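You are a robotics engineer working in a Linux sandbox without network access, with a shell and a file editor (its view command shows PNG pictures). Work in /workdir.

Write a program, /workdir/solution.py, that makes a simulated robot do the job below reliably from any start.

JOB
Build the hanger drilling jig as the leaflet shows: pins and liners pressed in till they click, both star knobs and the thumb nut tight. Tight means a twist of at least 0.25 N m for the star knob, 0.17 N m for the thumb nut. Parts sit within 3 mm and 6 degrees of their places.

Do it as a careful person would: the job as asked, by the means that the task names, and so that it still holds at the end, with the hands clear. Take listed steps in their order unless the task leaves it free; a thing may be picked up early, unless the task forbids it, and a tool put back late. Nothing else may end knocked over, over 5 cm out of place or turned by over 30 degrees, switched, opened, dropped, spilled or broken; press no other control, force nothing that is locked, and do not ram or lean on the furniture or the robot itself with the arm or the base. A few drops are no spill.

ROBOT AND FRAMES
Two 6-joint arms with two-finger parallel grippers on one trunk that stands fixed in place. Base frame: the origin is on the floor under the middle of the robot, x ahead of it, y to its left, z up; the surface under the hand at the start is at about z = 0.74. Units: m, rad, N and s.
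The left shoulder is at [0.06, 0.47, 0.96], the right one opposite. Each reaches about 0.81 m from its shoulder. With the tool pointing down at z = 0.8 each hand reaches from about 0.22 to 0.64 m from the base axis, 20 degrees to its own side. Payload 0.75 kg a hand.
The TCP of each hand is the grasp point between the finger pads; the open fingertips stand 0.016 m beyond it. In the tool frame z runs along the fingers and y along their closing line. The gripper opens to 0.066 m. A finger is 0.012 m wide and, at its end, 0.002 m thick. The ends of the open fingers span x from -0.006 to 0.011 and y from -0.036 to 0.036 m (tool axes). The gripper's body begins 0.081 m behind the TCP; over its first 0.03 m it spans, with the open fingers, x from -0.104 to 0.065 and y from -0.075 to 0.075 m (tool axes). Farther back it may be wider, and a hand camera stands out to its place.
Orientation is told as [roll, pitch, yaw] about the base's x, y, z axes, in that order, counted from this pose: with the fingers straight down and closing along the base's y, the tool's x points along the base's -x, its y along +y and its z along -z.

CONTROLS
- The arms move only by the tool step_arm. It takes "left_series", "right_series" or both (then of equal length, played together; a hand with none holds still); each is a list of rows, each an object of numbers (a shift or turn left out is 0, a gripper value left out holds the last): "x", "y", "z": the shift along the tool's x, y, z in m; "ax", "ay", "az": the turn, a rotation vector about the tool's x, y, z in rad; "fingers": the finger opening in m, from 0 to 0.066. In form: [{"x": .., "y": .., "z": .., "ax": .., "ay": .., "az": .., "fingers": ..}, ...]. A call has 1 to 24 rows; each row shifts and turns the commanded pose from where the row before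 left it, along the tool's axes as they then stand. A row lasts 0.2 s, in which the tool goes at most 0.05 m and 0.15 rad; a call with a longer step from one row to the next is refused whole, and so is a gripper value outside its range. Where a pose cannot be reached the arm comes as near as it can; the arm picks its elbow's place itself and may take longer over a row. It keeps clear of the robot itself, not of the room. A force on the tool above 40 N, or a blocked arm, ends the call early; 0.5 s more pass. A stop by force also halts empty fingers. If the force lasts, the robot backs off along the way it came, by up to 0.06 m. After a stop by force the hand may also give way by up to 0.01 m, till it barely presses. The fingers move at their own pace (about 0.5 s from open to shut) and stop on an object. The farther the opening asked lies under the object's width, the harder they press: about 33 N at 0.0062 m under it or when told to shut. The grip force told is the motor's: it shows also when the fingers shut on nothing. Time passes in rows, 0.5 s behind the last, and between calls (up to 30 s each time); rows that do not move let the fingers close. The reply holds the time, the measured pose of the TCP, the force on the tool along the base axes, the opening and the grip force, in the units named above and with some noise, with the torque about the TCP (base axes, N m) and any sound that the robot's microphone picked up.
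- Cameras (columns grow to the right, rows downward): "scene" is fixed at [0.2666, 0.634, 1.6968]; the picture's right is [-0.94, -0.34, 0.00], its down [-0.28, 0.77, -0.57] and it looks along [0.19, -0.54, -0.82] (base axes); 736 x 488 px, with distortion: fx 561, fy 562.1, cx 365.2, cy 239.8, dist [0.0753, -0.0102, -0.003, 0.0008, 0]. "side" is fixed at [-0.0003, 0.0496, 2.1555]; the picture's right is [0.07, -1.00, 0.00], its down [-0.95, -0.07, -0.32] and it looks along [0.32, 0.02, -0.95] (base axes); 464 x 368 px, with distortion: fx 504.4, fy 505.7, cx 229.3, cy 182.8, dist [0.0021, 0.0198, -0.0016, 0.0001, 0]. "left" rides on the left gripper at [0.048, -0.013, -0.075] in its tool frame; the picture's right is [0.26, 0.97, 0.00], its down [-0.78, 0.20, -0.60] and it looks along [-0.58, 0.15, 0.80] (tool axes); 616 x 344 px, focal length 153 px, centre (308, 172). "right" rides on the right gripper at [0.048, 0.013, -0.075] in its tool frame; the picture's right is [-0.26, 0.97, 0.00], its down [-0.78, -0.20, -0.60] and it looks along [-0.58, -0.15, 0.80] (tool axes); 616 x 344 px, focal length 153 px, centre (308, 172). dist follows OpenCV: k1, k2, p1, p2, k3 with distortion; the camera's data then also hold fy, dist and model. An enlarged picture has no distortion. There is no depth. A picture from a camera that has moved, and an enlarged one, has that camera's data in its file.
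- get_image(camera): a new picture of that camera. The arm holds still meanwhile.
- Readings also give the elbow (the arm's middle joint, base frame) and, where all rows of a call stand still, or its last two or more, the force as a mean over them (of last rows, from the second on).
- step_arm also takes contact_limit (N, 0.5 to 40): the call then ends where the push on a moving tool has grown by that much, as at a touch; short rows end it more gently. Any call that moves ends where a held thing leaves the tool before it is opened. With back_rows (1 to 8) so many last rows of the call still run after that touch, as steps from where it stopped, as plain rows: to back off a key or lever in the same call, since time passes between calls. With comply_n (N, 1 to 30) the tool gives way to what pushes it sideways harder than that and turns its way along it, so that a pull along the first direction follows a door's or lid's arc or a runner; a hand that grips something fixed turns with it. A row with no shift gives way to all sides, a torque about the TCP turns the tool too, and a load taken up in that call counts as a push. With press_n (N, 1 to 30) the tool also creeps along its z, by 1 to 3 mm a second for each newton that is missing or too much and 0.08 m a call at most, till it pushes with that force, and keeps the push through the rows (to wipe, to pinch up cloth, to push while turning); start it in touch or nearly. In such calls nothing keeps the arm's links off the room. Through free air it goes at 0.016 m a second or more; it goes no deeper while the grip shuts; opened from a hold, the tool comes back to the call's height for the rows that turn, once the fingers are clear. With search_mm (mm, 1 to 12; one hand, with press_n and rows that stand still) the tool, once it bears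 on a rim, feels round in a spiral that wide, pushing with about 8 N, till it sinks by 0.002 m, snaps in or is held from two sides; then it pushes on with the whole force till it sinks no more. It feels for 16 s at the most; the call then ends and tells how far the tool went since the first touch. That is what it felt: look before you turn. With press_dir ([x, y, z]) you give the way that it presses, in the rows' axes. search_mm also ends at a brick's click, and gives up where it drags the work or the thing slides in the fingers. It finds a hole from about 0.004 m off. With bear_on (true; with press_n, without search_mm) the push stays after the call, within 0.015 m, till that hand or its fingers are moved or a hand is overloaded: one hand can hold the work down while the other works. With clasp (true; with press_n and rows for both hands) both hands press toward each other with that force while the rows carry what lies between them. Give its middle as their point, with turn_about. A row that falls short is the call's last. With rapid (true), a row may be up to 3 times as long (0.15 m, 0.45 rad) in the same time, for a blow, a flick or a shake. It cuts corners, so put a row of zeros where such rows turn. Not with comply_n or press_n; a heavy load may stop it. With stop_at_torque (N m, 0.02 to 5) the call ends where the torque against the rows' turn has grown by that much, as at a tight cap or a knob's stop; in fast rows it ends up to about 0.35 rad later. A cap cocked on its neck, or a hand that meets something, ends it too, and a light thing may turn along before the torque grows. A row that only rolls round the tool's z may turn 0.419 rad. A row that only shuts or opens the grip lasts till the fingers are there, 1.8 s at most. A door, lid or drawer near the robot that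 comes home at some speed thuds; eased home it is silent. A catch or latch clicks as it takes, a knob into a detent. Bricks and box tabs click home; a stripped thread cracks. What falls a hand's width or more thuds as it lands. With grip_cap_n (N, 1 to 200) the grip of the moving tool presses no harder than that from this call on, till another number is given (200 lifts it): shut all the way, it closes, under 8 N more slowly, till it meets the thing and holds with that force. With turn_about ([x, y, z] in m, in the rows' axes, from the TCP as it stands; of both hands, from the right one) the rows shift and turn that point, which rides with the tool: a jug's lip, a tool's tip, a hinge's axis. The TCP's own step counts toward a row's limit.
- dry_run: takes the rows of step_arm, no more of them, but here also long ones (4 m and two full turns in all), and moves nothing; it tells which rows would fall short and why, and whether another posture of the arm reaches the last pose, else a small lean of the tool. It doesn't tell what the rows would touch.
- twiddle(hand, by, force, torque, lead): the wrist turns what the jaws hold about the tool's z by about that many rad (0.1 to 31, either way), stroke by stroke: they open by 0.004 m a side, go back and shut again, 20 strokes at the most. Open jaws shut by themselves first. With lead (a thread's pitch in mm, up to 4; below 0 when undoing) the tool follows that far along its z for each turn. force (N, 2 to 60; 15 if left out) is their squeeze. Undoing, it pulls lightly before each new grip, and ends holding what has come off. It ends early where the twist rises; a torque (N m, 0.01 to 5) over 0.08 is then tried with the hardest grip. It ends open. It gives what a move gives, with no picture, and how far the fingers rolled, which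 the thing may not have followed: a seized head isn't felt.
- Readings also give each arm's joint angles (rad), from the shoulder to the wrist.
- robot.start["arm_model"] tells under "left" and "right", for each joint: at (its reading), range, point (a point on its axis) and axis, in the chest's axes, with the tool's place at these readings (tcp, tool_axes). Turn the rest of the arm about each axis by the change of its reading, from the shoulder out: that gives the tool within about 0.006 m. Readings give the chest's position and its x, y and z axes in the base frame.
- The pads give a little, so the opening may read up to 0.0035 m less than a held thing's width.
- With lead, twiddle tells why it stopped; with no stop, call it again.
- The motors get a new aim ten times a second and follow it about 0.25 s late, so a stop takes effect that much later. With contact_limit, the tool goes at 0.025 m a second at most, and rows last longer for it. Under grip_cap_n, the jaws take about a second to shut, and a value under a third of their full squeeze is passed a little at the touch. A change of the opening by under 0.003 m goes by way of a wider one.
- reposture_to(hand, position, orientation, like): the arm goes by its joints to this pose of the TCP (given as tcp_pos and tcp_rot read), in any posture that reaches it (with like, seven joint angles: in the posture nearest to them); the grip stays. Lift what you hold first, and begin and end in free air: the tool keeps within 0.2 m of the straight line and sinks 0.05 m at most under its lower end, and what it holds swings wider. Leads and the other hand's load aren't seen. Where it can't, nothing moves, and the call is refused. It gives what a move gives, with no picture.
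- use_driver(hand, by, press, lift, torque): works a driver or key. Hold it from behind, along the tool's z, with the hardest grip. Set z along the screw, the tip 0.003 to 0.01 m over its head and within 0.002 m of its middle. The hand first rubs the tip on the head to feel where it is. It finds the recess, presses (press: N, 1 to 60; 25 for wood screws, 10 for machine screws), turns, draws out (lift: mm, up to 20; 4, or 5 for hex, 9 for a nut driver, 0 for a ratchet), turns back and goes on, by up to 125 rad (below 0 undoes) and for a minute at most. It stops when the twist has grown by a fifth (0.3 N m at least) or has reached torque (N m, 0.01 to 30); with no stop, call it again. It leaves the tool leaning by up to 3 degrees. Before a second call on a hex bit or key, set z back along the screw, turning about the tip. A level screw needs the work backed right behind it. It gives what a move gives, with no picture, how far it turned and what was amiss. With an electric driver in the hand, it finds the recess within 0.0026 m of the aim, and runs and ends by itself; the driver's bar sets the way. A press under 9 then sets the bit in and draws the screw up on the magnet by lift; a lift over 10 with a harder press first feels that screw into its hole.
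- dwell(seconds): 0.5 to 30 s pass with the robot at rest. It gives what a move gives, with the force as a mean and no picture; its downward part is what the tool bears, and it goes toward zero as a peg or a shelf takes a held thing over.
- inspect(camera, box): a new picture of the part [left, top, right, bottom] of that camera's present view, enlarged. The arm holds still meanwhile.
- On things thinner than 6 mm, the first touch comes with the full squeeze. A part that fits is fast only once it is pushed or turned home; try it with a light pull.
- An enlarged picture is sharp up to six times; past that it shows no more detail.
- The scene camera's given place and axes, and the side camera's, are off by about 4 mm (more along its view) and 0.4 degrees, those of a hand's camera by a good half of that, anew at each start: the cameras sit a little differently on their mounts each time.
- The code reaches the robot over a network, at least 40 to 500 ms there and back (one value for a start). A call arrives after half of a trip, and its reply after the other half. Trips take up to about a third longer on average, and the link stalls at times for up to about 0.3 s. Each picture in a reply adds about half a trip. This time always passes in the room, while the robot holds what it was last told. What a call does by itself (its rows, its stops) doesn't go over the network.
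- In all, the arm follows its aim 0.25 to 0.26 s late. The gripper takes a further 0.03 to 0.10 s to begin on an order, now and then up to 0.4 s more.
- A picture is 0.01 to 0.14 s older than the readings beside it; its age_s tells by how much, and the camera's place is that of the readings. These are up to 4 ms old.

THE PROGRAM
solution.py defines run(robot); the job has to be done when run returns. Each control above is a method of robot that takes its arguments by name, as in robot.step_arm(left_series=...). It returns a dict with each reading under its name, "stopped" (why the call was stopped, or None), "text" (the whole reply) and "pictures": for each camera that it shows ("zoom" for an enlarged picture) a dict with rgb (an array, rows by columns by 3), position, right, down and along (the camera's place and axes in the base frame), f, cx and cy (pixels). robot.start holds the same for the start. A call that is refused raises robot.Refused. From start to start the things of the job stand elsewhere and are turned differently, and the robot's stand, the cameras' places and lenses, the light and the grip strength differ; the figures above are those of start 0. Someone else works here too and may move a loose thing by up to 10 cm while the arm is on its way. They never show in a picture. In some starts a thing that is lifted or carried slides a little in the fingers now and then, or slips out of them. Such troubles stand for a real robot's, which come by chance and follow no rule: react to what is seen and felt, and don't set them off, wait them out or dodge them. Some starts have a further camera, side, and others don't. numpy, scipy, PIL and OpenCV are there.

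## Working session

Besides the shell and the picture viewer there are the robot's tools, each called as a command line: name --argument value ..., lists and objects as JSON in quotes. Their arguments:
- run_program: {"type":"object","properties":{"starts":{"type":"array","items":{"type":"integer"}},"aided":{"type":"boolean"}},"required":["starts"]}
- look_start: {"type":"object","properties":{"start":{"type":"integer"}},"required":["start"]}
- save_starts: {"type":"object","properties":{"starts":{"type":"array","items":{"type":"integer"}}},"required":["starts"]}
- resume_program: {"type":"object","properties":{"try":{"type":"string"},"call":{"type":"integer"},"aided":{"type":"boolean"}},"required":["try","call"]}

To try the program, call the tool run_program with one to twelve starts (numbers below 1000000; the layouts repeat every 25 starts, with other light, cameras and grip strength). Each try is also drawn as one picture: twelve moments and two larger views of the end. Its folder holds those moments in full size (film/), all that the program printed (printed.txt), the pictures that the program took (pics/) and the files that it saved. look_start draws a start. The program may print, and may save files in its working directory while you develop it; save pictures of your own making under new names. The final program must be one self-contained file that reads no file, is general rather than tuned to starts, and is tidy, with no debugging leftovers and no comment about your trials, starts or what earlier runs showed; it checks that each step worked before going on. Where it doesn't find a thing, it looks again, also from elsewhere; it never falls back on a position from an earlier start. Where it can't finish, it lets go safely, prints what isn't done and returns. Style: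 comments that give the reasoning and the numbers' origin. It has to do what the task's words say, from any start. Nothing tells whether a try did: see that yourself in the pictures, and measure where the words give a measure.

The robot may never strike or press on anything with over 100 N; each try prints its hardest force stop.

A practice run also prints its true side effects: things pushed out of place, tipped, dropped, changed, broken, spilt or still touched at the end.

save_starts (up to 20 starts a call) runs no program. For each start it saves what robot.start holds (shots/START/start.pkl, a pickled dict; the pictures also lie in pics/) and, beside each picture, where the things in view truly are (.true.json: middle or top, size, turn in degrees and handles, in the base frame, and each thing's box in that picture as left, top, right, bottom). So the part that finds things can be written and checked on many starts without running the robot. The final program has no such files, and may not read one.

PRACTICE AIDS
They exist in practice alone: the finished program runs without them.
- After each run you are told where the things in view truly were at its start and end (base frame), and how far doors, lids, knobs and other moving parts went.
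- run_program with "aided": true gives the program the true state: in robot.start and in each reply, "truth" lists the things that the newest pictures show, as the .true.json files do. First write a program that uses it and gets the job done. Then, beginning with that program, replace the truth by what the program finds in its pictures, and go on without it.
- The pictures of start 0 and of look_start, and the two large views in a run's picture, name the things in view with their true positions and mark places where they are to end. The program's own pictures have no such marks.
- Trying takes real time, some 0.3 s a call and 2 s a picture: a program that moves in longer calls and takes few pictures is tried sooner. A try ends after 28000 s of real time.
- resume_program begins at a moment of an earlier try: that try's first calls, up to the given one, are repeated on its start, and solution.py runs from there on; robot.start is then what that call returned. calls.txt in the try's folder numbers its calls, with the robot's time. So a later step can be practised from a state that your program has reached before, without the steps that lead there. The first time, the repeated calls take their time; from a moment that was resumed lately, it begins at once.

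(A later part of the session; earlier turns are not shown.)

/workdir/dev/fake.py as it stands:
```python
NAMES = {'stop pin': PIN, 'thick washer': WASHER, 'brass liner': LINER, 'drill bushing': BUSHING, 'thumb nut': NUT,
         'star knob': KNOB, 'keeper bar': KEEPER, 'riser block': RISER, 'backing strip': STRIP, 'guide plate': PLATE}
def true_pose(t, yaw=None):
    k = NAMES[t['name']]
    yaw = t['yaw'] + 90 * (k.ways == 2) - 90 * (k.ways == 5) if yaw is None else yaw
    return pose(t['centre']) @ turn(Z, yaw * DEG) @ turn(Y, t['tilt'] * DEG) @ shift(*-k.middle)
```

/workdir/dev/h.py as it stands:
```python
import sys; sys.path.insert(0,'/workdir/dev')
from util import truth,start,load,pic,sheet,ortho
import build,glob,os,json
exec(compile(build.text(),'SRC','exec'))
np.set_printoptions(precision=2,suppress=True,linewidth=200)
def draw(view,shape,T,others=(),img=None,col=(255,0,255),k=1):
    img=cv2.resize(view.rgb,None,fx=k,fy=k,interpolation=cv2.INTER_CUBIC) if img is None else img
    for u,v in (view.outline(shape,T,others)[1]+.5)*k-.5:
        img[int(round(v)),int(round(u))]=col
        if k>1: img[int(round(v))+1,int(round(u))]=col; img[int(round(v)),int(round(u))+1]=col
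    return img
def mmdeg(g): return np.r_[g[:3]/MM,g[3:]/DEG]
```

```bash
cd /workdir; wc -l src/*.py dev/*.py; cat src/a_geom.py src/b_shapes.py src/c_parts.py
```

```text
    80 src/a_geom.py
   143 src/b_shapes.py
   116 src/c_parts.py
   162 src/d_vision.py
   284 src/e_arm.py
    88 src/f_room.py
    80 src/g_setup.py
   125 src/h_plan.py
   186 src/i_fit.py
   125 src/j_find.py
   321 src/k_job.py
    44 dev/base0.py
    12 dev/build.py
    54 dev/common.py
    14 dev/data.py
    28 dev/dims.py
     6 dev/fake.py
    12 dev/h.py
    38 dev/head.py
    41 dev/kin.py
    14 dev/models.py
     2 dev/sub.py
    34 dev/t_col.py
    39 dev/t_find.py
    14 dev/t_hard.py
     7 dev/t_leaf.py
    15 dev/t_pock.py
    27 dev/t_rack.py
    19 dev/t_sc.py
     2 dev/t_scn.py
    22 dev/t_share.py
    13 dev/t_st.py
     9 dev/t_sv.py
    15 dev/t_washer.py
    41 dev/util.py
   191 dev/vis.py
    35 dev/x1.py
    15 dev/x10.py
    25 dev/x2.py
    24 dev/x3.py
    62 dev/x4.py
    24 dev/x5.py
    10 dev/x6.py
    41 dev/x7.py
    34 dev/x8.py
    23 dev/x9.py
  2716 total
"""Builds the hanger drilling jig.

The arms read their own pose some millimetres and degrees wrong, so each first calibrates itself
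against the jig's base with its hand camera. Every thing is a small solid model whose outline is
fitted to the edges in a picture. That finds the parts, tells how a part sits in the fingers and
checks that it has come to its place. Poses are 4 x 4 matrices, in metres; sizes are given in mm.
"""
import functools
import itertools
import re
import pickle, time  #DBG

import cv2
import numpy as np
from numpy.linalg import inv, norm
from scipy.ndimage import binary_erosion, gaussian_filter
from scipy.optimize import least_squares
from scipy.spatial import ConvexHull
from scipy.spatial.transform import Rotation

MM = 1e-3
DEG = np.pi / 180
TABLE = 0.74
X, Y, Z = 0, 1, 2


# ---------------------------------------------------------------- poses

def pose(place=(0, 0, 0), axes=np.eye(3)):
    T = np.eye(4)
    T[:3, :3], T[:3, 3] = axes, place
    return T


def shift(x=0, y=0, z=0):
    return pose((x, y, z))


def turn(axis, angle):
    """The turn about a coordinate axis; an array of angles gives an array of poses."""
    T = np.zeros(np.shape(angle) + (4, 4)) + np.eye(4)
    i, j = (axis + 1) % 3, (axis + 2) % 3
    T[..., i, i] = T[..., j, j] = np.cos(angle)
    T[..., j, i] = np.sin(angle)
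    T[..., i, j] = -np.sin(angle)
    return T


def apply(T, points):
    return points @ np.swapaxes(T[..., :3, :3], -1, -2) + (T[:3, 3] if T.ndim == 2 else T[..., None, :3, 3])


def nudge(T, step):
    """T shifted by step[:3] and turned about its own origin by step[3:], along the outer axes."""
    return pose(T[:3, 3] + step[:3], cv2.Rodrigues(np.asarray(step[3:], float))[0] @ T[:3, :3])


def gap(A, B):
    """The step that nudges B to A."""
    return np.r_[A[:3, 3] - B[:3, 3], Rotation.from_matrix(A[:3, :3] @ B[:3, :3].T).as_rotvec()]


def spread(*mm_and_degrees):
    return np.array(mm_and_degrees) * [MM, MM, MM, DEG, DEG, DEG]


def wrap(angle, period=2 * np.pi):
    return (angle + period / 2) % period - period / 2


def grid(*axes):
    return np.stack(np.meshgrid(*axes, indexing='ij'), -1)


DOWN = turn(Y, np.pi)


def leaning(yaw, lean):
    """The tool's axes with level jaws and the fingers leaning from straight down towards yaw."""
    return turn(Z, yaw) @ turn(Y, -lean) @ DOWN


# ---------------------------------------------------------------- solid models

class Box:
    def __init__(self, length, width, bottom, top, x=0, y=0):
        self.middle = np.array([x, y, (bottom + top) / 2]) * MM
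        self.half = np.array([length, width, top - bottom]) * MM / 2

    def depth(self, points):
        """About how deep the points lie inside; negative outside."""
        d = self.half - np.abs(points - self.middle)
        return np.minimum(np.minimum(d[..., 0], d[..., 1]), d[..., 2])

    def creases(self):
        """For each edge: points on it, its direction and two directions across it."""
        for k in range(3):
            along, a, b = np.roll(np.eye(3), -k, 0)
            n = int(self.half[k] / MM + 1.3)
            line = np.outer((np.arange(n) + 0.5) / n * 2 - 1, along)
            for i, j in itertools.product((-1, 1), repeat=2):
                yield np.broadcast_arrays(self.middle + (line + i * a + j * b) * self.half, along, a, b)

    def limbs(self, eye):
        return []


class Rod:
    """An upright cylinder with chamfers below and above; lobes make it a star of five."""

    def __init__(self, diameter, bottom, top, chamfers=(0, 0), x=0, y=0, lobes=0):
        r, (low, high) = diameter / 2, chamfers
        profile = [(r - low, bottom)] * (low > 0) + [(r, bottom + low), (r, top - high)]
        self.r, self.z = np.array(profile + [(r - high, top)] * (high > 0)).T * MM
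        self.foot, self.lobes = np.array([x, y, 0]) * MM, lobes * MM

    def depth(self, points):
        x, y, z = np.moveaxis(points - self.foot, -1, 0)
        r = np.interp(z, self.z, self.r)
        if self.lobes:
            r = r + self.lobes * np.cos(5 * np.arctan2(y, x))
        return np.minimum(r - np.hypot(x, y), np.minimum(z - self.z[0], self.z[-1] - z))

    def creases(self):
        n = 12 * int(self.r.max() / MM / 3 + 1.6)
        a = np.arange(n)[:, None] * 2 * np.pi / n
        out, round_ = np.c_[np.cos(a), np.sin(a), 0 * a], np.c_[-np.sin(a), np.cos(a), 0 * a]
        for r, z in zip(self.r, self.z):
            r = r + self.lobes * np.cos(5 * a)
            along = round_ * r - out * 5 * self.lobes * np.sin(5 * a)
            yield np.broadcast_arrays(self.foot + out * r + [0, 0, z], along, out, np.eye(3)[Z])

    def limbs(self, eye):
        """Points on the two upright lines where the wall turns away from the eye."""
        x, y, _ = eye - self.foot
        r = self.r.max()
        if self.lobes or np.hypot(x, y) <= r:
            return []
        low, high = self.z[self.r == r]
        n = int((high - low) / MM / 1.5 + 0.8)
        heights = np.outer(low + (high - low) * (np.arange(n) + 0.5) / n, [0, 0, 1])
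        angles = np.arctan2(y, x) + np.arccos(r / np.hypot(x, y)) * np.array([-1, 1])
        return [self.foot + heights + [r * np.cos(a), r * np.sin(a), 0] for a in angles]


class Shape:
    """Bodies, less cuts, plus posts that stand in the cuts."""

    def __init__(self, bodies, cuts=(), posts=()):
        self.bodies, self.cuts, self.posts = bodies, cuts, posts
        creases = [c for b in (*bodies, *cuts, *posts) for c in b.creases()]
        points, along, a, b = map(np.vstack, zip(*creases))
        # A crease is real where the solid fills neither none, half nor all of a ring round it.
        ring = (np.arange(8) + 0.5) * np.pi / 4
        inside = sum(self.depth(points + 0.3 * MM * (np.cos(t) * a + np.sin(t) * b)) > 0 for t in ring)
        self.points, self.along = points[inside % 4 > 0], along[inside % 4 > 0]
        self.low, self.high = self.points.min(0), self.points.max(0)
        self.all_points = points  #DBG

    def depth(self, points):
        d = np.max([b.depth(points) for b in self.bodies], 0)
        for b in self.cuts:
            d = np.minimum(d, -b.depth(points))
        for b in self.posts:
            d = np.maximum(d, b.depth(points))
        return d

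    def edges(self, eye):
        points = np.vstack([self.points] + [p for b in (*self.bodies, *self.posts) for p in b.limbs(eye)])
        return points, np.vstack([self.along, np.tile([0, 0, 1], (len(points) - len(self.points), 1))])

    def hides(self, points, eye):
        """Which points lie behind the shape; each ray is sampled within the bounding box."""
        rays = eye - points + 1e-9
        a, b = (self.low - points) / rays, (self.high - points) / rays
        near, far = np.minimum(a, b).max(1).clip(0), np.maximum(a, b).min(1).clip(None, 1)
        hidden = far > near
        if hidden.any():
            t = near[hidden, None] + (far - near)[hidden, None] * np.linspace(0.1, 1, 24) ** 2
            samples = points[hidden, None] + t[..., None] * rays[hidden, None]
            hidden[hidden] = (self.depth(samples) > 0.12 * MM).any(1)
        return hidden


class Group:
    """Shapes with their poses, taken as one rigid thing."""

    def __init__(self, members):
        self.members = members

    def edges(self, eye):
        found = [(s.edges(apply(inv(T), eye)), T) for s, T in self.members]
        return (np.vstack([apply(T, points) for (points, _), T in found]),
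                np.vstack([along @ T[:3, :3].T for (_, along), T in found]))

    def hides(self, points, eye):
        hidden = np.zeros(len(points), bool)
        for shape, T in self.members:
            back = inv(T)
            hidden[~hidden] = shape.hides(apply(back, points[~hidden]), apply(back, eye))
        return hidden


class Convex:
    def __init__(self, corners):
        self.planes = ConvexHull(corners).equations

    def hides(self, points, eye):
        a = points @ self.planes[:, :3].T + self.planes[:, 3]
        b = self.planes[:, :3] @ eye + self.planes[:, 3]
        t = a / (a - b + 1e-12)
        return np.where(b < a, t, 0).max(1).clip(0) < np.where(b > a, t, 1).min(1).clip(None, 1)


def finger_shapes(opening):
    """The fingers in the tool's frame, a little too large, as what blocks the hand camera's view."""
    sections = [(-2.5, 12.5, -1.5, 4.5, 17), (-22, 23, 3, 28, -38), (-29, 31, 4, 30, -52), (-29, 31, 4, 30, -70)]
    shapes = []
    for side in (-1, 1):
        rings = [np.array([(x, side * (opening / 2 / MM + y), z) for x in (x0, x1) for y in (y0, y1)]) * MM
                 for x0, x1, y0, y1, z in sections]
        shapes += [(Convex(np.vstack(piece)), np.eye(4)) for piece in (rings[:2], rings[1:])]
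    return Group(shapes)


# ---------------------------------------------------------------- the kit, as measured in close-up pictures

def skin(shape, step=1.5 * MM):
    """Points all over a shape's surface."""
    points = grid(*(np.linspace(a + 1e-4, b - 1e-4, int((b - a) / step) + 2) for a, b in zip(shape.low, shape.high)))
    inside = shape.depth(points) > 0
    return points[inside & ~binary_erosion(inside)]


def core(shape, count=120):
    """Some points well inside a shape."""
    points = np.random.default_rng(0).uniform(shape.low, shape.high, (50 * count, 3))
    return points[shape.depth(points) > 2 * MM][:count]


class Kind:
    """A sort of part, upright, with its origin under its middle.

    ways: in how many turns about its axis it looks the same (0: it is round).
    grips: where the pads may take it, best first: (height, width, turns of the closing line from y).
    rests: how else it can lie on a table, as turns (axis, degrees).
    reversible: it looks the same upside down.
    weight: in N, for the sag of the arm; the heavy ones are reckoned as aluminium.
    """

    def __init__(self, name, colour, shape, ways=0, grips=(), rests=(), reversible=False, weight=0.4):
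        self.name, self.colour, self.shape, self.ways, self.grips = name, colour, shape, ways, grips
        self.skin, self.core, self.weight = skin(shape), core(shape), weight
        self.middle = np.array([0, 0, shape.high[2] / 2])
        self.radius = norm(shape.points - self.middle, axis=1).max()
        rests = [turn(axis, angle * DEG) @ shift(*-self.middle) for axis, angle in [(X, 0), *rests]]
        self.rests = [shift(z=-apply(T, shape.points)[:, 2].min()) @ T for T in rests]
        self.spins = turn(Z, np.arange(ways or 24) * 2 * np.pi / (ways or 24))
        flipped = self.spins @ shift(*2 * self.middle) @ turn(X, np.pi)
        self.twins = np.vstack([self.spins, flipped]) if reversible else self.spins


BOTH = (-1, 1)
BASE = Kind('base', 'grey', Shape(
    [Box(170, 230, 0.5, 17.6)] + [Rod(8, 17, 18.5, x=i * 73, y=j * 103) for i in BOTH for j in BOTH],
    [Box(131.5, 41.3, 6, 17.6), Box(34, 74, 6, 17.6)] + [Box(61.6, 27.6, 15, 17.6, y=j * 85) for j in BOTH]
    + [Rod(10, 3, 17.6, x=70, y=j * 45) for j in BOTH],
    [Rod(9.8, 10, 92.5, (0, 1), y=j * 85) for j in BOTH]))
RACK = Kind('rack', 'wood', Shape(
    [Box(165, 105, 0.4, 23.3)], [Rod(d, 3, 23.3, x=x, y=j * 31) for x, d in ((-60, 21), (0, 14.5), (60, 10)) for j in BOTH]), 1)

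ACROSS = [np.eye(4)]
ENDWISE = [turn(X, k * np.pi / 2) for k in BOTH]
PIN = Kind('stop pin', 'grey', Shape([Rod(10, 0, 11.5, (1, 0)), Rod(16, 11.5, 40, (0.6, 1.5))]),
           0, [(29, 16, ACROSS), (22, 16, ACROSS)], [(Y, 90), (Y, 180)])
STRIP = Kind('backing strip', 'wood', Shape([Box(130, 39.8, 0.4, 11.6)]),
             2, [(7, 40, ACROSS), (8.5, 40, ACROSS), (6, 12, ENDWISE)], [(X, 90)], True)
RISER = Kind('riser', 'blue', Shape([Box(60, 26, 0, 47.8)], [Rod(11.6, 0, 47.8)]),
             2, [(35, 26, ACROSS), (24, 26, ACROSS), (24, 48, ENDWISE)], [(X, 90), (Y, 90)], True, 1.9)
# The plate hangs level from its own stud, which the jaws can take from any side.
PLATE = Kind('guide plate', 'red', Shape(
    [Box(50, 200, 0.3, 11.6), Box(140, 50, 0.3, 11.6)],
    [Box(41.3, 21.2, 9, 11.6)] + [Rod(11, 0.3, 11.6, y=j * 85) for j in BOTH] + [Rod(20, 0.3, 11.6, x=j * 45) for j in BOTH],
    [Rod(5.4, 9, 35.8, (0, 0.6))]), 2, [(22, 6, turn(Z, np.arange(0, 180, 15) * DEG))], weight=4.3)
WASHER = Kind('washer', 'grey', Shape([Rod(25, 0, 8, (0.7, 0.7))], [Rod(10.8, 0, 8)]),
              0, [(6.5, 25, ACROSS), (8.3, 25, ACROSS), (4, 25, ACROSS)], [(Y, 90)], True)
# A star knob is held between a lobe and the hollow opposite.
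KNOB = Kind('star knob', 'grey', Shape([Rod(21.8, 0, 15.7), Rod(38.3, 15.7, 28, (0, 3.3), lobes=1.85)]),
            5, [(20.5, 38.5, [shift(1.8 * MM) @ turn(Z, k * np.pi / 2) for k in BOTH])], [(Y, 90), (Y, 180)])
LINER = Kind('liner', 'yellow', Shape([Rod(19.9, 0, 12.2, (0.8, 0)), Rod(26, 12.2, 19.7, (0, 0.7))], [Rod(14.3, 0, 19.7)]),
             0, [(18.5, 26, ACROSS), (20.3, 26, ACROSS), (16, 26, ACROSS)], [(Y, 90), (Y, 76), (Y, 180)])
BUSHING = Kind('bushing', 'grey', Shape(
    [Rod(14.1, 0, 19.3, (0.8, 0)), Rod(32, 19.3, 23, (0, 0.7)), Rod(23.8, 23, 37, (0, 0.7))], [Rod(9, 0, 37)]),
    0, [(31.5, 24, ACROSS), (21, 32, ACROSS)], [(Y, 106), (Y, 180)])
KEEPER = Kind('keeper bar', 'yellow', Shape([Box(39.7, 20, 0, 16.1), Box(64, 20, 16.1, 20.9)], [Rod(7.1, 0, 20.9)]),
              2, [(13, 20, ACROSS), (10.5, 21, ENDWISE)], [(X, 90), (Y, 180)])
NUT = Kind('thumb nut', 'yellow', Shape([Rod(18.5, 0, 8), Rod(25, 8, 17.8, (0, 0.7))], [Rod(6.4, 0, 17.8)]),
           0, [(13, 25, ACROSS)], [(Y, 90), (Y, 180)])
KINDS = [PIN, STRIP, RISER, PLATE, WASHER, KNOB, LINER, BUSHING, KEEPER, NUT]


class Place:
    """Where a part belongs on its holder. It goes the last depth (mm) down a hole or a stud."""

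    def __init__(self, kind, holder, x, y, z, depth):
        self.kind, self.holder, self.T, self.depth = kind, holder, shift(x * MM, y * MM, z * MM), depth * MM


# The leaflet's steps in their order. The base's studs end 93.5 mm over the table, the risers at
# 64 mm and the plate at 76 mm; the plate's own stud ends 35.8 mm over its underside.
STEPS = [[Place(PIN, BASE, 70, j * 45, 6.2, 11.5) for j in BOTH],
         [Place(STRIP, BASE, 0, 0, 6, 11.5)],
         [Place(RISER, BASE, 0, j * 85, 15, 78.5) for j in BOTH],
         [Place(PLATE, BASE, 0, 0, 64, 29.5)],
         [Place(WASHER, BASE, 0, j * 85, 76, 17.5) for j in BOTH],
         [Place(KNOB, BASE, 0, j * 85, 84, 9.5) for j in BOTH],
         [Place(LINER, PLATE, j * 45, 0, -0.4, 12.2) for j in BOTH],
         [Place(BUSHING, PLATE, j * 45, 0, 0.8, 19.3) for j in BOTH],
         [Place(KEEPER, PLATE, 0, 0, 9, 26.8)],
         [Place(NUT, PLATE, 0, 0, 29.9, 5.9)]]
PRESSED, POCKETED = (PIN, LINER), (STRIP, RISER, KEEPER)
# The threads are M10 and M6: the pitch, the twist (N m) that the job calls tight, and how far
# under its width the part is gripped while it runs down (about 5 N a millimetre).
SCREWED = {KNOB: (1.5 * MM, 0.25, 2.5 * MM), NUT: (1 * MM, 0.17, 5 * MM)}


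class Part:
    """place: where it has been put in. home: it is also down, clicked or tight."""

    def __init__(self, kind, T):
        self.kind, self.T, self.place, self.home, self.lost, self.mishaps = kind, T, None, False, False, 0

    @property
    def middle(self):
        return apply(self.T, self.kind.middle)

    @property
    def skin(self):
        return apply(self.T, self.kind.skin)
```

```bash
cd /workdir; cat src/d_vision.py src/j_find.py dev/t_find.py dev/data.py
```

```text
# ---------------------------------------------------------------- fitting outlines to pictures

class View:
    """A picture without distortion, its camera's pose and the things that block its sight."""

    def __init__(self, picture):
        self.rgb, self.f = picture['rgb'], picture['f']
        self.centre = np.array([picture['cx'], picture['cy']]) - 0.5
        self.size = np.array(self.rgb.shape[1::-1])
        u, _, v = np.linalg.svd(np.transpose([picture[k] for k in ('right', 'down', 'along')]))
        self.T = pose(picture['position'], u @ v)
        self.blockers = []  # (shape, pose in the camera's frame)
        # In logarithms, an edge has the same strength in any light.
        self.log = cv2.GaussianBlur(np.log(self.rgb.astype(np.float32) + 25), (0, 0), 0.8)
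        self.maps = {}

    def pixel(self, points):
        c = (points - self.T[:3, 3]) @ self.T[:3, :3]
        return self.f * c[..., :2] / np.maximum(c[..., 2:], 1e-3) + self.centre

    def sees(self, points, others=()):
        uv = self.pixel(points)
        seen = ((uv > 2) & (uv < self.size - 3)).all(-1)
        front = Group([(shape, self.T @ T) for shape, T in self.blockers] + list(others))
        seen[seen] = ~front.hides(points[seen], self.T[:3, 3])
        return seen

    def outline(self, shape, T, others=()):
        """The shape's visible edge points, with their pixels and the normals there."""
        points, along = shape.edges(apply(inv(T), self.T[:3, 3]))
        points, along = apply(T, points), along @ T[:3, :3].T
        seen = self.sees(points, [(shape, T), *others])
        points, along = points[seen], along[seen]
        uv = self.pixel(points)
        t = self.pixel(points + 1e-4 * along / norm(along, axis=1, keepdims=True)) - uv
        return points, uv, t[:, ::-1] * [-1, 1] / (norm(t, axis=1, keepdims=True) + 1e-9)

    def slopes(self, points, normals, origin):
        """How far each edge point's pixel moves along its normal as the thing is nudged."""
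        c = (points - self.T[:3, 3]) @ self.T[:3, :3]
        d = np.c_[normals, -(normals * c[:, :2]).sum(1) / c[:, 2]] * self.f / c[:, 2:] @ self.T[:3, :3].T
        return np.c_[d, np.cross(points - origin, d)]

    def edges_across(self, uv, normals, reach):
        """The strength (0 to 1) and offset of the edges met along each normal."""
        steps = np.arange(-reach - 2, reach + 3)
        line = 0
        for aside in (-1.5, 0, 1.5):
            at = (uv + aside * normals[:, ::-1] * [1, -1])[:, None] + steps[:, None] * normals[:, None]
            line = line + cv2.remap(self.log, at.astype(np.float32), None, cv2.INTER_LINEAR,
                                    borderMode=cv2.BORDER_REPLICATE) / 3
        change = (line[:, 2:] - line[:, :-2]) / 2
        grey = change.mean(-1)
        # Changes of colour count double: shadows make none.
        g = np.sqrt(grey ** 2 + 4 * ((change - grey[..., None]) ** 2).sum(-1))
        a, b, c = g[:, :-2], g[:, 1:-1], g[:, 2:]
        peak = (b > a) & (b >= c)
        offset = steps[2:-2] + np.where(peak, (a - c) / (2 * (a - 2 * b + c) - 1e-9), 0)
        return peak * b ** 2 / (b ** 2 + FAINT ** 2), offset

    def edge_maps(self, cell):
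        """Edge strength in eight directions, pooled over cells of that many pixels."""
        if cell not in self.maps:
            mix = np.float32([[1 / 3, 1 / 3, 1 / 3], [1.41, -1.41, 0], [0.82, 0.82, -1.63]])
            gx, gy = (cv2.Sobel(self.log, -1, *order, scale=1 / 8) @ mix.T for order in ((1, 0), (0, 1)))
            u, v = (gx * gx - gy * gy).sum(-1), 2 * (gx * gy).sum(-1)
            strength, double_angle = np.hypot(u, v), np.arctan2(v, u)
            strength /= strength + FAINT ** 2
            maps = []
            for k in range(8):
                e = cv2.blur(strength * np.maximum(np.cos(double_angle - k * np.pi / 4), 0) ** 2, (2, 2))
                e = cv2.dilate(e, np.ones((cell | 1, cell | 1), np.uint8))[cell // 2::cell, cell // 2::cell]
                maps.append(np.pad(cv2.GaussianBlur(e, (0, 0), 0.6), 1))
            self.maps[cell] = np.array(maps)
        return self.maps[cell]

    def agreement(self, uv, normals, cell):
        """The pooled edge strength at these pixels; nothing outside the picture."""
        maps = self.edge_maps(cell)
        u, v = np.moveaxis(np.clip(uv / cell + 1, 0, np.array(maps.shape[:0:-1]) - 1).astype(int), -1, 0)
        return maps[np.rint(np.arctan2(normals[:, 1], normals[:, 0]) / np.pi * 8).astype(int) % 8, v, u]


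FAINT = 0.025  # an edge of this slope, in log brightness a pixel, counts half: about twice the grain


class Fit:
    """Draws a shape's outline onto the edges in the views, starting at T.

    sigma tells how far it may lie from prior (or T), along the given axes. score is the share of
    the outline that ends on an edge, and weight the inverse covariance of the pose.
    """

    def __init__(self, views, shape, T, sigma, others=(), reaches=(12, 6, 4), prior=None, axes=np.eye(3)):
        prior = T if prior is None else prior
        frame = np.kron(np.eye(2), axes)
        belief = frame @ np.diag(sigma ** -2) @ frame.T
        self.T, self.score, self.weight, self.count = T, 0, belief, 0
        for reach in reaches:
            seen = [(view, *view.outline(shape, self.T, others)) for view in views]
            seen = [(view.slopes(points, normals, self.T[:3, 3]), *view.edges_across(uv, normals, reach))
                    for view, points, uv, normals in seen if len(points) >= 12]
            if not seen:
                return
            slopes, strength, offset = map(np.vstack, zip(*seen))
            step, strayed = np.zeros(6), gap(self.T, prior)
            # Each point is drawn to all edges near it at first, and in the end only to the nearest.
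            for blur in np.geomspace(reach / 2, max(reach / 10, 0.8), 8):
                miss = offset - (slopes @ step)[:, None]
                pull = strength * np.exp(-miss ** 2 / (2 * blur ** 2))
                total = pull.sum(1)
                # Neighbouring points share their errors, so four count as one.
                weighted = slopes.T * (total / (total + 0.3) / blur ** 2 / 4)
                self.weight = weighted @ slopes + belief
                force = weighted @ ((pull * miss).sum(1) / (total + 1e-9)) - belief @ (step + strayed)
                step = step + np.linalg.solve(self.weight, force)
            self.T = nudge(self.T, step)
        miss = offset - (slopes @ step)[:, None]
        self.chance = np.mean([(strength * np.exp(-(miss - d) ** 2 / (2 * 1.2 ** 2))).max(1).mean() for d in (-3.5, 3.5)])  #DBG
        self.score, self.count = (strength * np.exp(-miss ** 2 / (2 * 1.2 ** 2))).max(1).mean(), len(miss)


def sweep(views, shape, T, shifts, coarse, others=()):
    """How well the outline agrees with the edges for each shift of T, to within coarse metres."""
    total, count = np.zeros(len(shifts)), 0
    for view in views:
        points, _, normals = view.outline(shape, T, others)
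        if len(points) >= 12:
            cell = int(np.clip(coarse * view.f / norm(points.mean(0) - view.T[:3, 3]), 2, 8))
            every = len(points) // 150 + 1
            points, normals = points[::every], normals[::every]
            total += view.agreement(view.pixel(points + shifts[:, None]), normals, cell).sum(1)
            count += len(points)
    return total / max(count, 1)


def peaks(scores, shifts, apart, most):
    """The indices of the best scores whose shifts lie apart."""
    scores, found = scores.copy(), []
    while len(found) < most and scores.max(initial=0) > 0:
        found.append(scores.argmax())
        scores[norm(shifts - shifts[found[-1]], axis=1) < apart] = 0
    return found


def level_shifts(reach, step):
    steps = np.arange(-reach, reach + step / 2, step)
    return grid(steps, steps, [0]).reshape(-1, 3)


def locate(views, shape, guesses, sigma, reach, step, others=(), most=3, axes=np.eye(3)):
    """The best fit among those that start within reach of a guessed pose, along the first two axes."""
    shifts, starts = level_shifts(reach, step) @ axes.T, []
    for T in guesses:
        scores = sweep(views, shape, T, shifts, step, others)
        starts += [(scores[k], shift(*shifts[k]) @ T) for k in peaks(scores, shifts, 2.5 * step, most)]
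    starts = [start for _, start in sorted(starts, key=lambda s: -s[0])[:most]] or guesses[:1]
    wide = int(np.clip(2 * step * views[0].f / norm(starts[0][:3, 3] - views[0].T[:3, 3]), 6, 24))
    return max((Fit(views, shape, start, sigma, others, (wide, wide // 2 + 2, 4), axes=axes) for start in starts),
               key=lambda fit: fit.score)


# ---------------------------------------------------------------- finding things on the table

# Colours as the logarithms of red over green and of blue over green, less those of the table.
# Measured so, they are the same in any light and camera to about 0.03.
PALETTE = {'table': (0, 0), 'grey': (0.05, 0.08), 'wood': (0.26, -0.26), 'yellow': (0.3, -0.6),
           'red': (0.7, 0), 'blue': (-0.15, 0.3)}
UNSEEN = len(PALETTE)


def tones(view):
    red, green, blue = cv2.split(np.log(cv2.GaussianBlur(view.rgb.astype(np.float32), (0, 0), 1) + 6))
    return np.dstack([red - green, blue - green])


def table_tone(views):
    """The commonest colour of the table's plane in one camera's views."""
    points = grid(np.arange(0.3, 0.65, 0.005), np.arange(-0.45, 0.45, 0.005), [TABLE]).reshape(-1, 3)
    samples = np.vstack([tones(v)[tuple(v.pixel(points[v.sees(points)]).astype(int).T[::-1])] for v in views])
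    bins = np.arange(-1, 1, 0.005)
    counts = gaussian_filter(np.histogram2d(*samples.T, bins)[0], 3)
    return bins[np.array(np.unravel_index(counts.argmax(), counts.shape))]


def colours(view, tone):
    """Each pixel's nearest colour of the palette; UNSEEN on the fingers and towards the horizon."""
    labels = norm(tones(view)[:, :, None] - np.float32(tone + [*PALETTE.values()]), axis=-1).argmin(-1)
    pixels = grid(*(np.linspace(3, size - 4, size // 4) for size in view.size))
    rays = np.dstack([(pixels - view.centre) / view.f, np.ones(pixels.shape[:2])]) @ view.T[:3, :3].T
    rays /= norm(rays, axis=-1, keepdims=True)
    seen = view.sees(view.T[:3, 3] + 0.3 * rays) & (rays[..., 2] < -0.4)
    return cv2.medianBlur(np.uint8(np.where(cv2.resize(np.uint8(seen.T), view.size), labels, UNSEEN)), 7)


def disc(diameter):
    return cv2.getStructuringElement(cv2.MORPH_ELLIPSE, (int(diameter) | 1,) * 2)


class Volume:
    """A grid over the table that tells, for each point, in how many views it shows each colour."""
    CORNER, STEP, SIZE = np.array([0.17, -0.63, TABLE]), 3 * MM, (224, 420, 50)

    def __init__(self, views):
        self.floor = self.CORNER + self.STEP * grid(*map(np.arange, self.SIZE[:2]), [0])[:, :, 0]
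        self.counts = np.zeros((UNSEEN, *self.SIZE), np.uint8)
        for view in views:
            # Each level of the grid is a plane, which a homography maps into the picture.
            camera = np.array([[view.f, 0, view.centre[0]], [0, view.f, view.centre[1]], [0, 0, 1]]) @ view.T[:3, :3].T
            levels = [camera @ np.c_[[0, 1, 0], [1, 0, 0], (self.CORNER - view.T[:3, 3]) / self.STEP + [0, 0, k]]
                      for k in range(self.SIZE[2])]
            seen = [cv2.warpPerspective(view.colours, H, self.SIZE[1::-1], None, cv2.INTER_NEAREST | cv2.WARP_INVERSE_MAP,
                                        cv2.BORDER_CONSTANT, UNSEEN) for H in levels]
            self.counts += np.stack(seen, -1) == np.arange(UNSEEN, dtype=np.uint8)[:, None, None, None]
        self.total = np.maximum(self.counts.sum(0, np.uint8), 1)

    def share(self, colour, roots, points):
        """The mean share of views that show the colour at these points, counted from each root."""
        strides = [self.SIZE[1] * self.SIZE[2], self.SIZE[2], 1]
        index = np.add.outer(*(np.rint(p / self.STEP).astype(int) @ strides for p in (roots - self.CORNER, points)))
        return (self.counts[[*PALETTE].index(colour)].take(index, mode='clip') / self.total.take(index, mode='clip')).mean(1)

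    def strange(self, relief, size):
        """Where no view shows the table, nor does the relief explain that, over a patch of that size."""
        hidden = (self.counts[0, :, :, 0] == 0) & (relief.headroom(self.floor[:, :, None], 4) > -MM)
        return cv2.morphologyEx(np.uint8(hidden), cv2.MORPH_OPEN, disc(size / self.STEP)) > 0

    def roots(self, kind, relief, raised):
        """Where a part may stand: on the table, or also on and in the things of the relief."""
        x, y, _ = np.moveaxis(self.floor, -1, 0)
        points = self.floor[(x > 0.235) & (x < 0.775) & (np.abs(y) < 0.56) & ~self.strange(relief, 2 * kind.radius + 8 * MM)]
        if not raised:
            return points[relief.headroom(points[:, None], 2) > -MM]
        low, high = ((extreme(relief.heights, disc(9))[relief.cells(points)] - TABLE) / self.STEP for extreme in (cv2.erode, cv2.dilate))
        return np.vstack([points[(low < k + 0.6) & (high > k - 0.6)] + [0, 0, k * self.STEP] for k in range(36)])


def best_views(views, point, most):
    """Those that see the point largest and most from above."""
    def worth(view):
        uv, ray = view.pixel(point), view.T[:3, 3] - point
        seen = (uv > 8).all() and (uv < view.size - 8).all() and view.colours[int(uv[1]), int(uv[0])] != UNSEEN
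        return seen * view.f * ray[2] / (ray @ ray)
    return [view for view in sorted(views, key=worth)[-most:] if worth(view)]


def postures(kind, rests):
    """The poses at the origin that a part can have in these rests, 15 degrees or 10 mm apart."""
    found = []
    for rest in rests:
        period = 180 if kind.ways == 2 else 360 if abs(rest[2, 2]) < 0.99 else 360 / (kind.ways or 360)
        found += [turn(Z, yaw * DEG) @ rest for yaw in np.arange(0, period, min(15, 0.6 / kind.radius))]
    return found


def candidates(views, volume, kind, poses, roots, contrast, sigma, around):
    """Fits of the kind wherever its colour shows, and does so by that much more than all round it."""
    starts = []
    for T in poses:
        # Only the top shows a steel part's colour: its sides mirror the table.
        core = apply(T, kind.core)
        core = core[np.argsort(core[:, 2], kind='stable')[-len(core) // 4:]]
        at = roots[volume.share(kind.colour, roots, core[::len(core) // 4]) > 0.3]
        inside = volume.share(kind.colour, at, core)
        at, inside = at[inside > 0.45], inside[inside > 0.45]
        ring = core + 18 * MM * core * [1, 1, 0] / (norm(core[:, :2], axis=1, keepdims=True) + 1e-9)
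        at = at[inside - volume.share(kind.colour, at, ring) > contrast]
        while len(at):
            # The outline changes little within a few centimetres.
            near = norm(at - at[0] - [15 * MM, 0, 0], axis=1) < 40 * MM
            middle, shifts, at = at[near].mean(0), at[near] - at[near].mean(0), at[~near]
            scores = sweep(best_views(views, middle + core.mean(0), 4), kind.shape, shift(*middle) @ T, shifts, volume.STEP)
            starts += [(scores[k], shift(*middle + shifts[k]) @ T) for k in peaks(scores, shifts, 15 * MM, 2)]
    fits, tried = [], []
    for _, T in sorted(starts, key=lambda start: -start[0]):
        middle = apply(T, kind.middle)
        if len(tried) < 12 and sum(norm(middle - other) < 15 * MM for other in tried) < 3:
            tried.append(middle)
            fits.append(Fit(best_views(views, middle, 6), kind.shape, T, sigma, around(middle), (8, 4)))
    return fits


def overlap(part, other):
    """Whether two things cannot both be there."""
    return any((b.kind.shape.depth(apply(inv(b.T) @ a.T, a.kind.core)) > 0).mean() > 0.12 for a, b in ((part, other), (other, part)))
from data import *
import time
WANT={k:sum(p.kind is k for p in sum(STEPS,[])) for k in KINDS}; WANT[RACK]=1
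def search(views,base,verbose):
    t0=time.time(); vol=Volume(views); things=[base]; ts=[round(time.time()-t0,1)]
    around=lambda p:[(o.kind.shape,o.T) for o in things if norm(o.middle-p)<o.kind.radius+.12]
    big=[PLATE,STRIP,RISER]; small=[k for k in KINDS if k not in big]
    for kinds,raised,rests,seeds in (([RACK],0,1,.3),(big,0,1,.3),(small,0,1,.25),(KINDS,0,0,.25),(KINDS,1,1,-1),(KINDS,1,0,-1),(KINDS,1,2,-1)):
        t0=time.time(); relief=Relief()
        for o in things: relief.add(o.skin)
        C=[]
        for kind in kinds:
            if sum(o.kind is kind for o in things)<WANT[kind]:
                R=kind.rests[1:] if rests==0 else kind.rests[:1]
                if rests==2:
                    R=[turn(Y,a*DEG)@shift(*-kind.middle) for a in (15,30,45,60)]; R=[shift(z=-apply(T,kind.shape.points)[:,2].min())@T for T in R]
                sig=spread(3,3,3,6,6,8) if rests==2 else spread(3,3,2,2,2,8) if raised else spread(3,3,.3,.5,.5,8)
                C+=[(f.score,Part(kind,f.T),getattr(f,'chance',0)) for f in candidates(views,vol,kind,postures(kind,R),vol.roots(kind,relief,raised),seeds,sig,around)]
        for s,p,n in sorted(C,key=lambda c:-c[0]):
            for o in things[1:]:
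                if o.kind is not p.kind and overlap(p,o) and s>o.score-.1 and o.stage==len(ts): print('    close',o.kind.name,'%.2f %.2f'%(o.score,o.chance),p.kind.name,'%.2f %.2f'%(s,n)); o.stage+=.0001
            if not any(overlap(p,o) for o in things) and s>.4:
                if s>.55 and sum(o.kind is p.kind for o in things)<WANT[p.kind]: p.score=s; p.chance=n; p.stage=len(ts); things.append(p)
                elif verbose and s>.45 and (sum(o.kind is p.kind for o in things)<WANT[p.kind] or s>.5): print('    left',len(ts),p.kind.name,p.middle*1e3,'%.2f %.2f'%(p.T[2,2],s),'%.2f'%n)
        ts.append(round(time.time()-t0,1))
    return things,ts,vol
if __name__=='__main__':
  for k in map(int,sys.argv[1:]):
    d=data(k)
    for a in (0,1):
        tone=table_tone(d['views'][10*a:10*a+10])
        for v in d['views'][10*a:10*a+10]+d['cal'][8*a:8*a+8]: v.colours=colours(v,tone)
    things,ts,vol=search(d['views']+d['cal'],Part(BASE,d['base']),True)
    print(k,len(things)-2,ts,'min score %.2f'%min(p.score for p in things[1:]))
    for t in d['things']:
        c=np.array(t['centre'])+d['off']; m=[p for p in things if p.kind is NAMES[t['name']] and norm(p.middle-c)<.014]
        tilt=m and np.degrees(np.arccos(np.clip(m[0].T[2,2],-1,1)))
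        if not m or abs(tilt-t['tilt'])>6 or m[0].stage>3 or m[0].score<.63: print('   ',t['name'],c*1e3,t['tilt'],'MISSING' if not m else (m[0].middle*1e3,round(tilt),'%.2f %.2f'%(m[0].score,m[0].chance),m[0].stage))
    sys.stdout.flush()
from h import *
exec(open('/workdir/dev/fake.py').read())
def data(k):
    L=pickle.load(open(sorted(glob.glob('/workdir/runs/03[234]_start%d/log.pkl'%(100+k)))[-1],'rb'))
    S=[e for e in L if e['tag']=='survey']
    tr=[e for e in L if e['tag']=='truth'][0]
    things={(t['name'],tuple(t['centre'])):t for t in tr['things']+tr['start']+truth(k)}
    off=sum(e['errors'][6:9] for e in S)/2*[1,1,0]
    return dict(views=[unpack(d) for e in S for d in e['views']],cal=[unpack(d) for e in S for d in e['cal']],base=S[0]['base'],
      things=[t for t in things.values() if t['name'] in NAMES],other=[t for t in things.values() if t['name'] not in NAMES],off=off,errors=[e['errors'] for e in S],scene=unpack(L[[e['tag'] for e in L].index('base')]['view']))
def crop(v,p,r=0.035,size=110):
    uv=v.pixel(p); s=r*v.f/norm(p-v.T[:3,3])*1.2
    M=np.array([[2*s/size,0,uv[0]-s],[0,2*s/size,uv[1]-s]])
    return cv2.warpAffine(v.rgb,M,(size,size),flags=cv2.INTER_CUBIC|cv2.WARP_INVERSE_MAP)
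```

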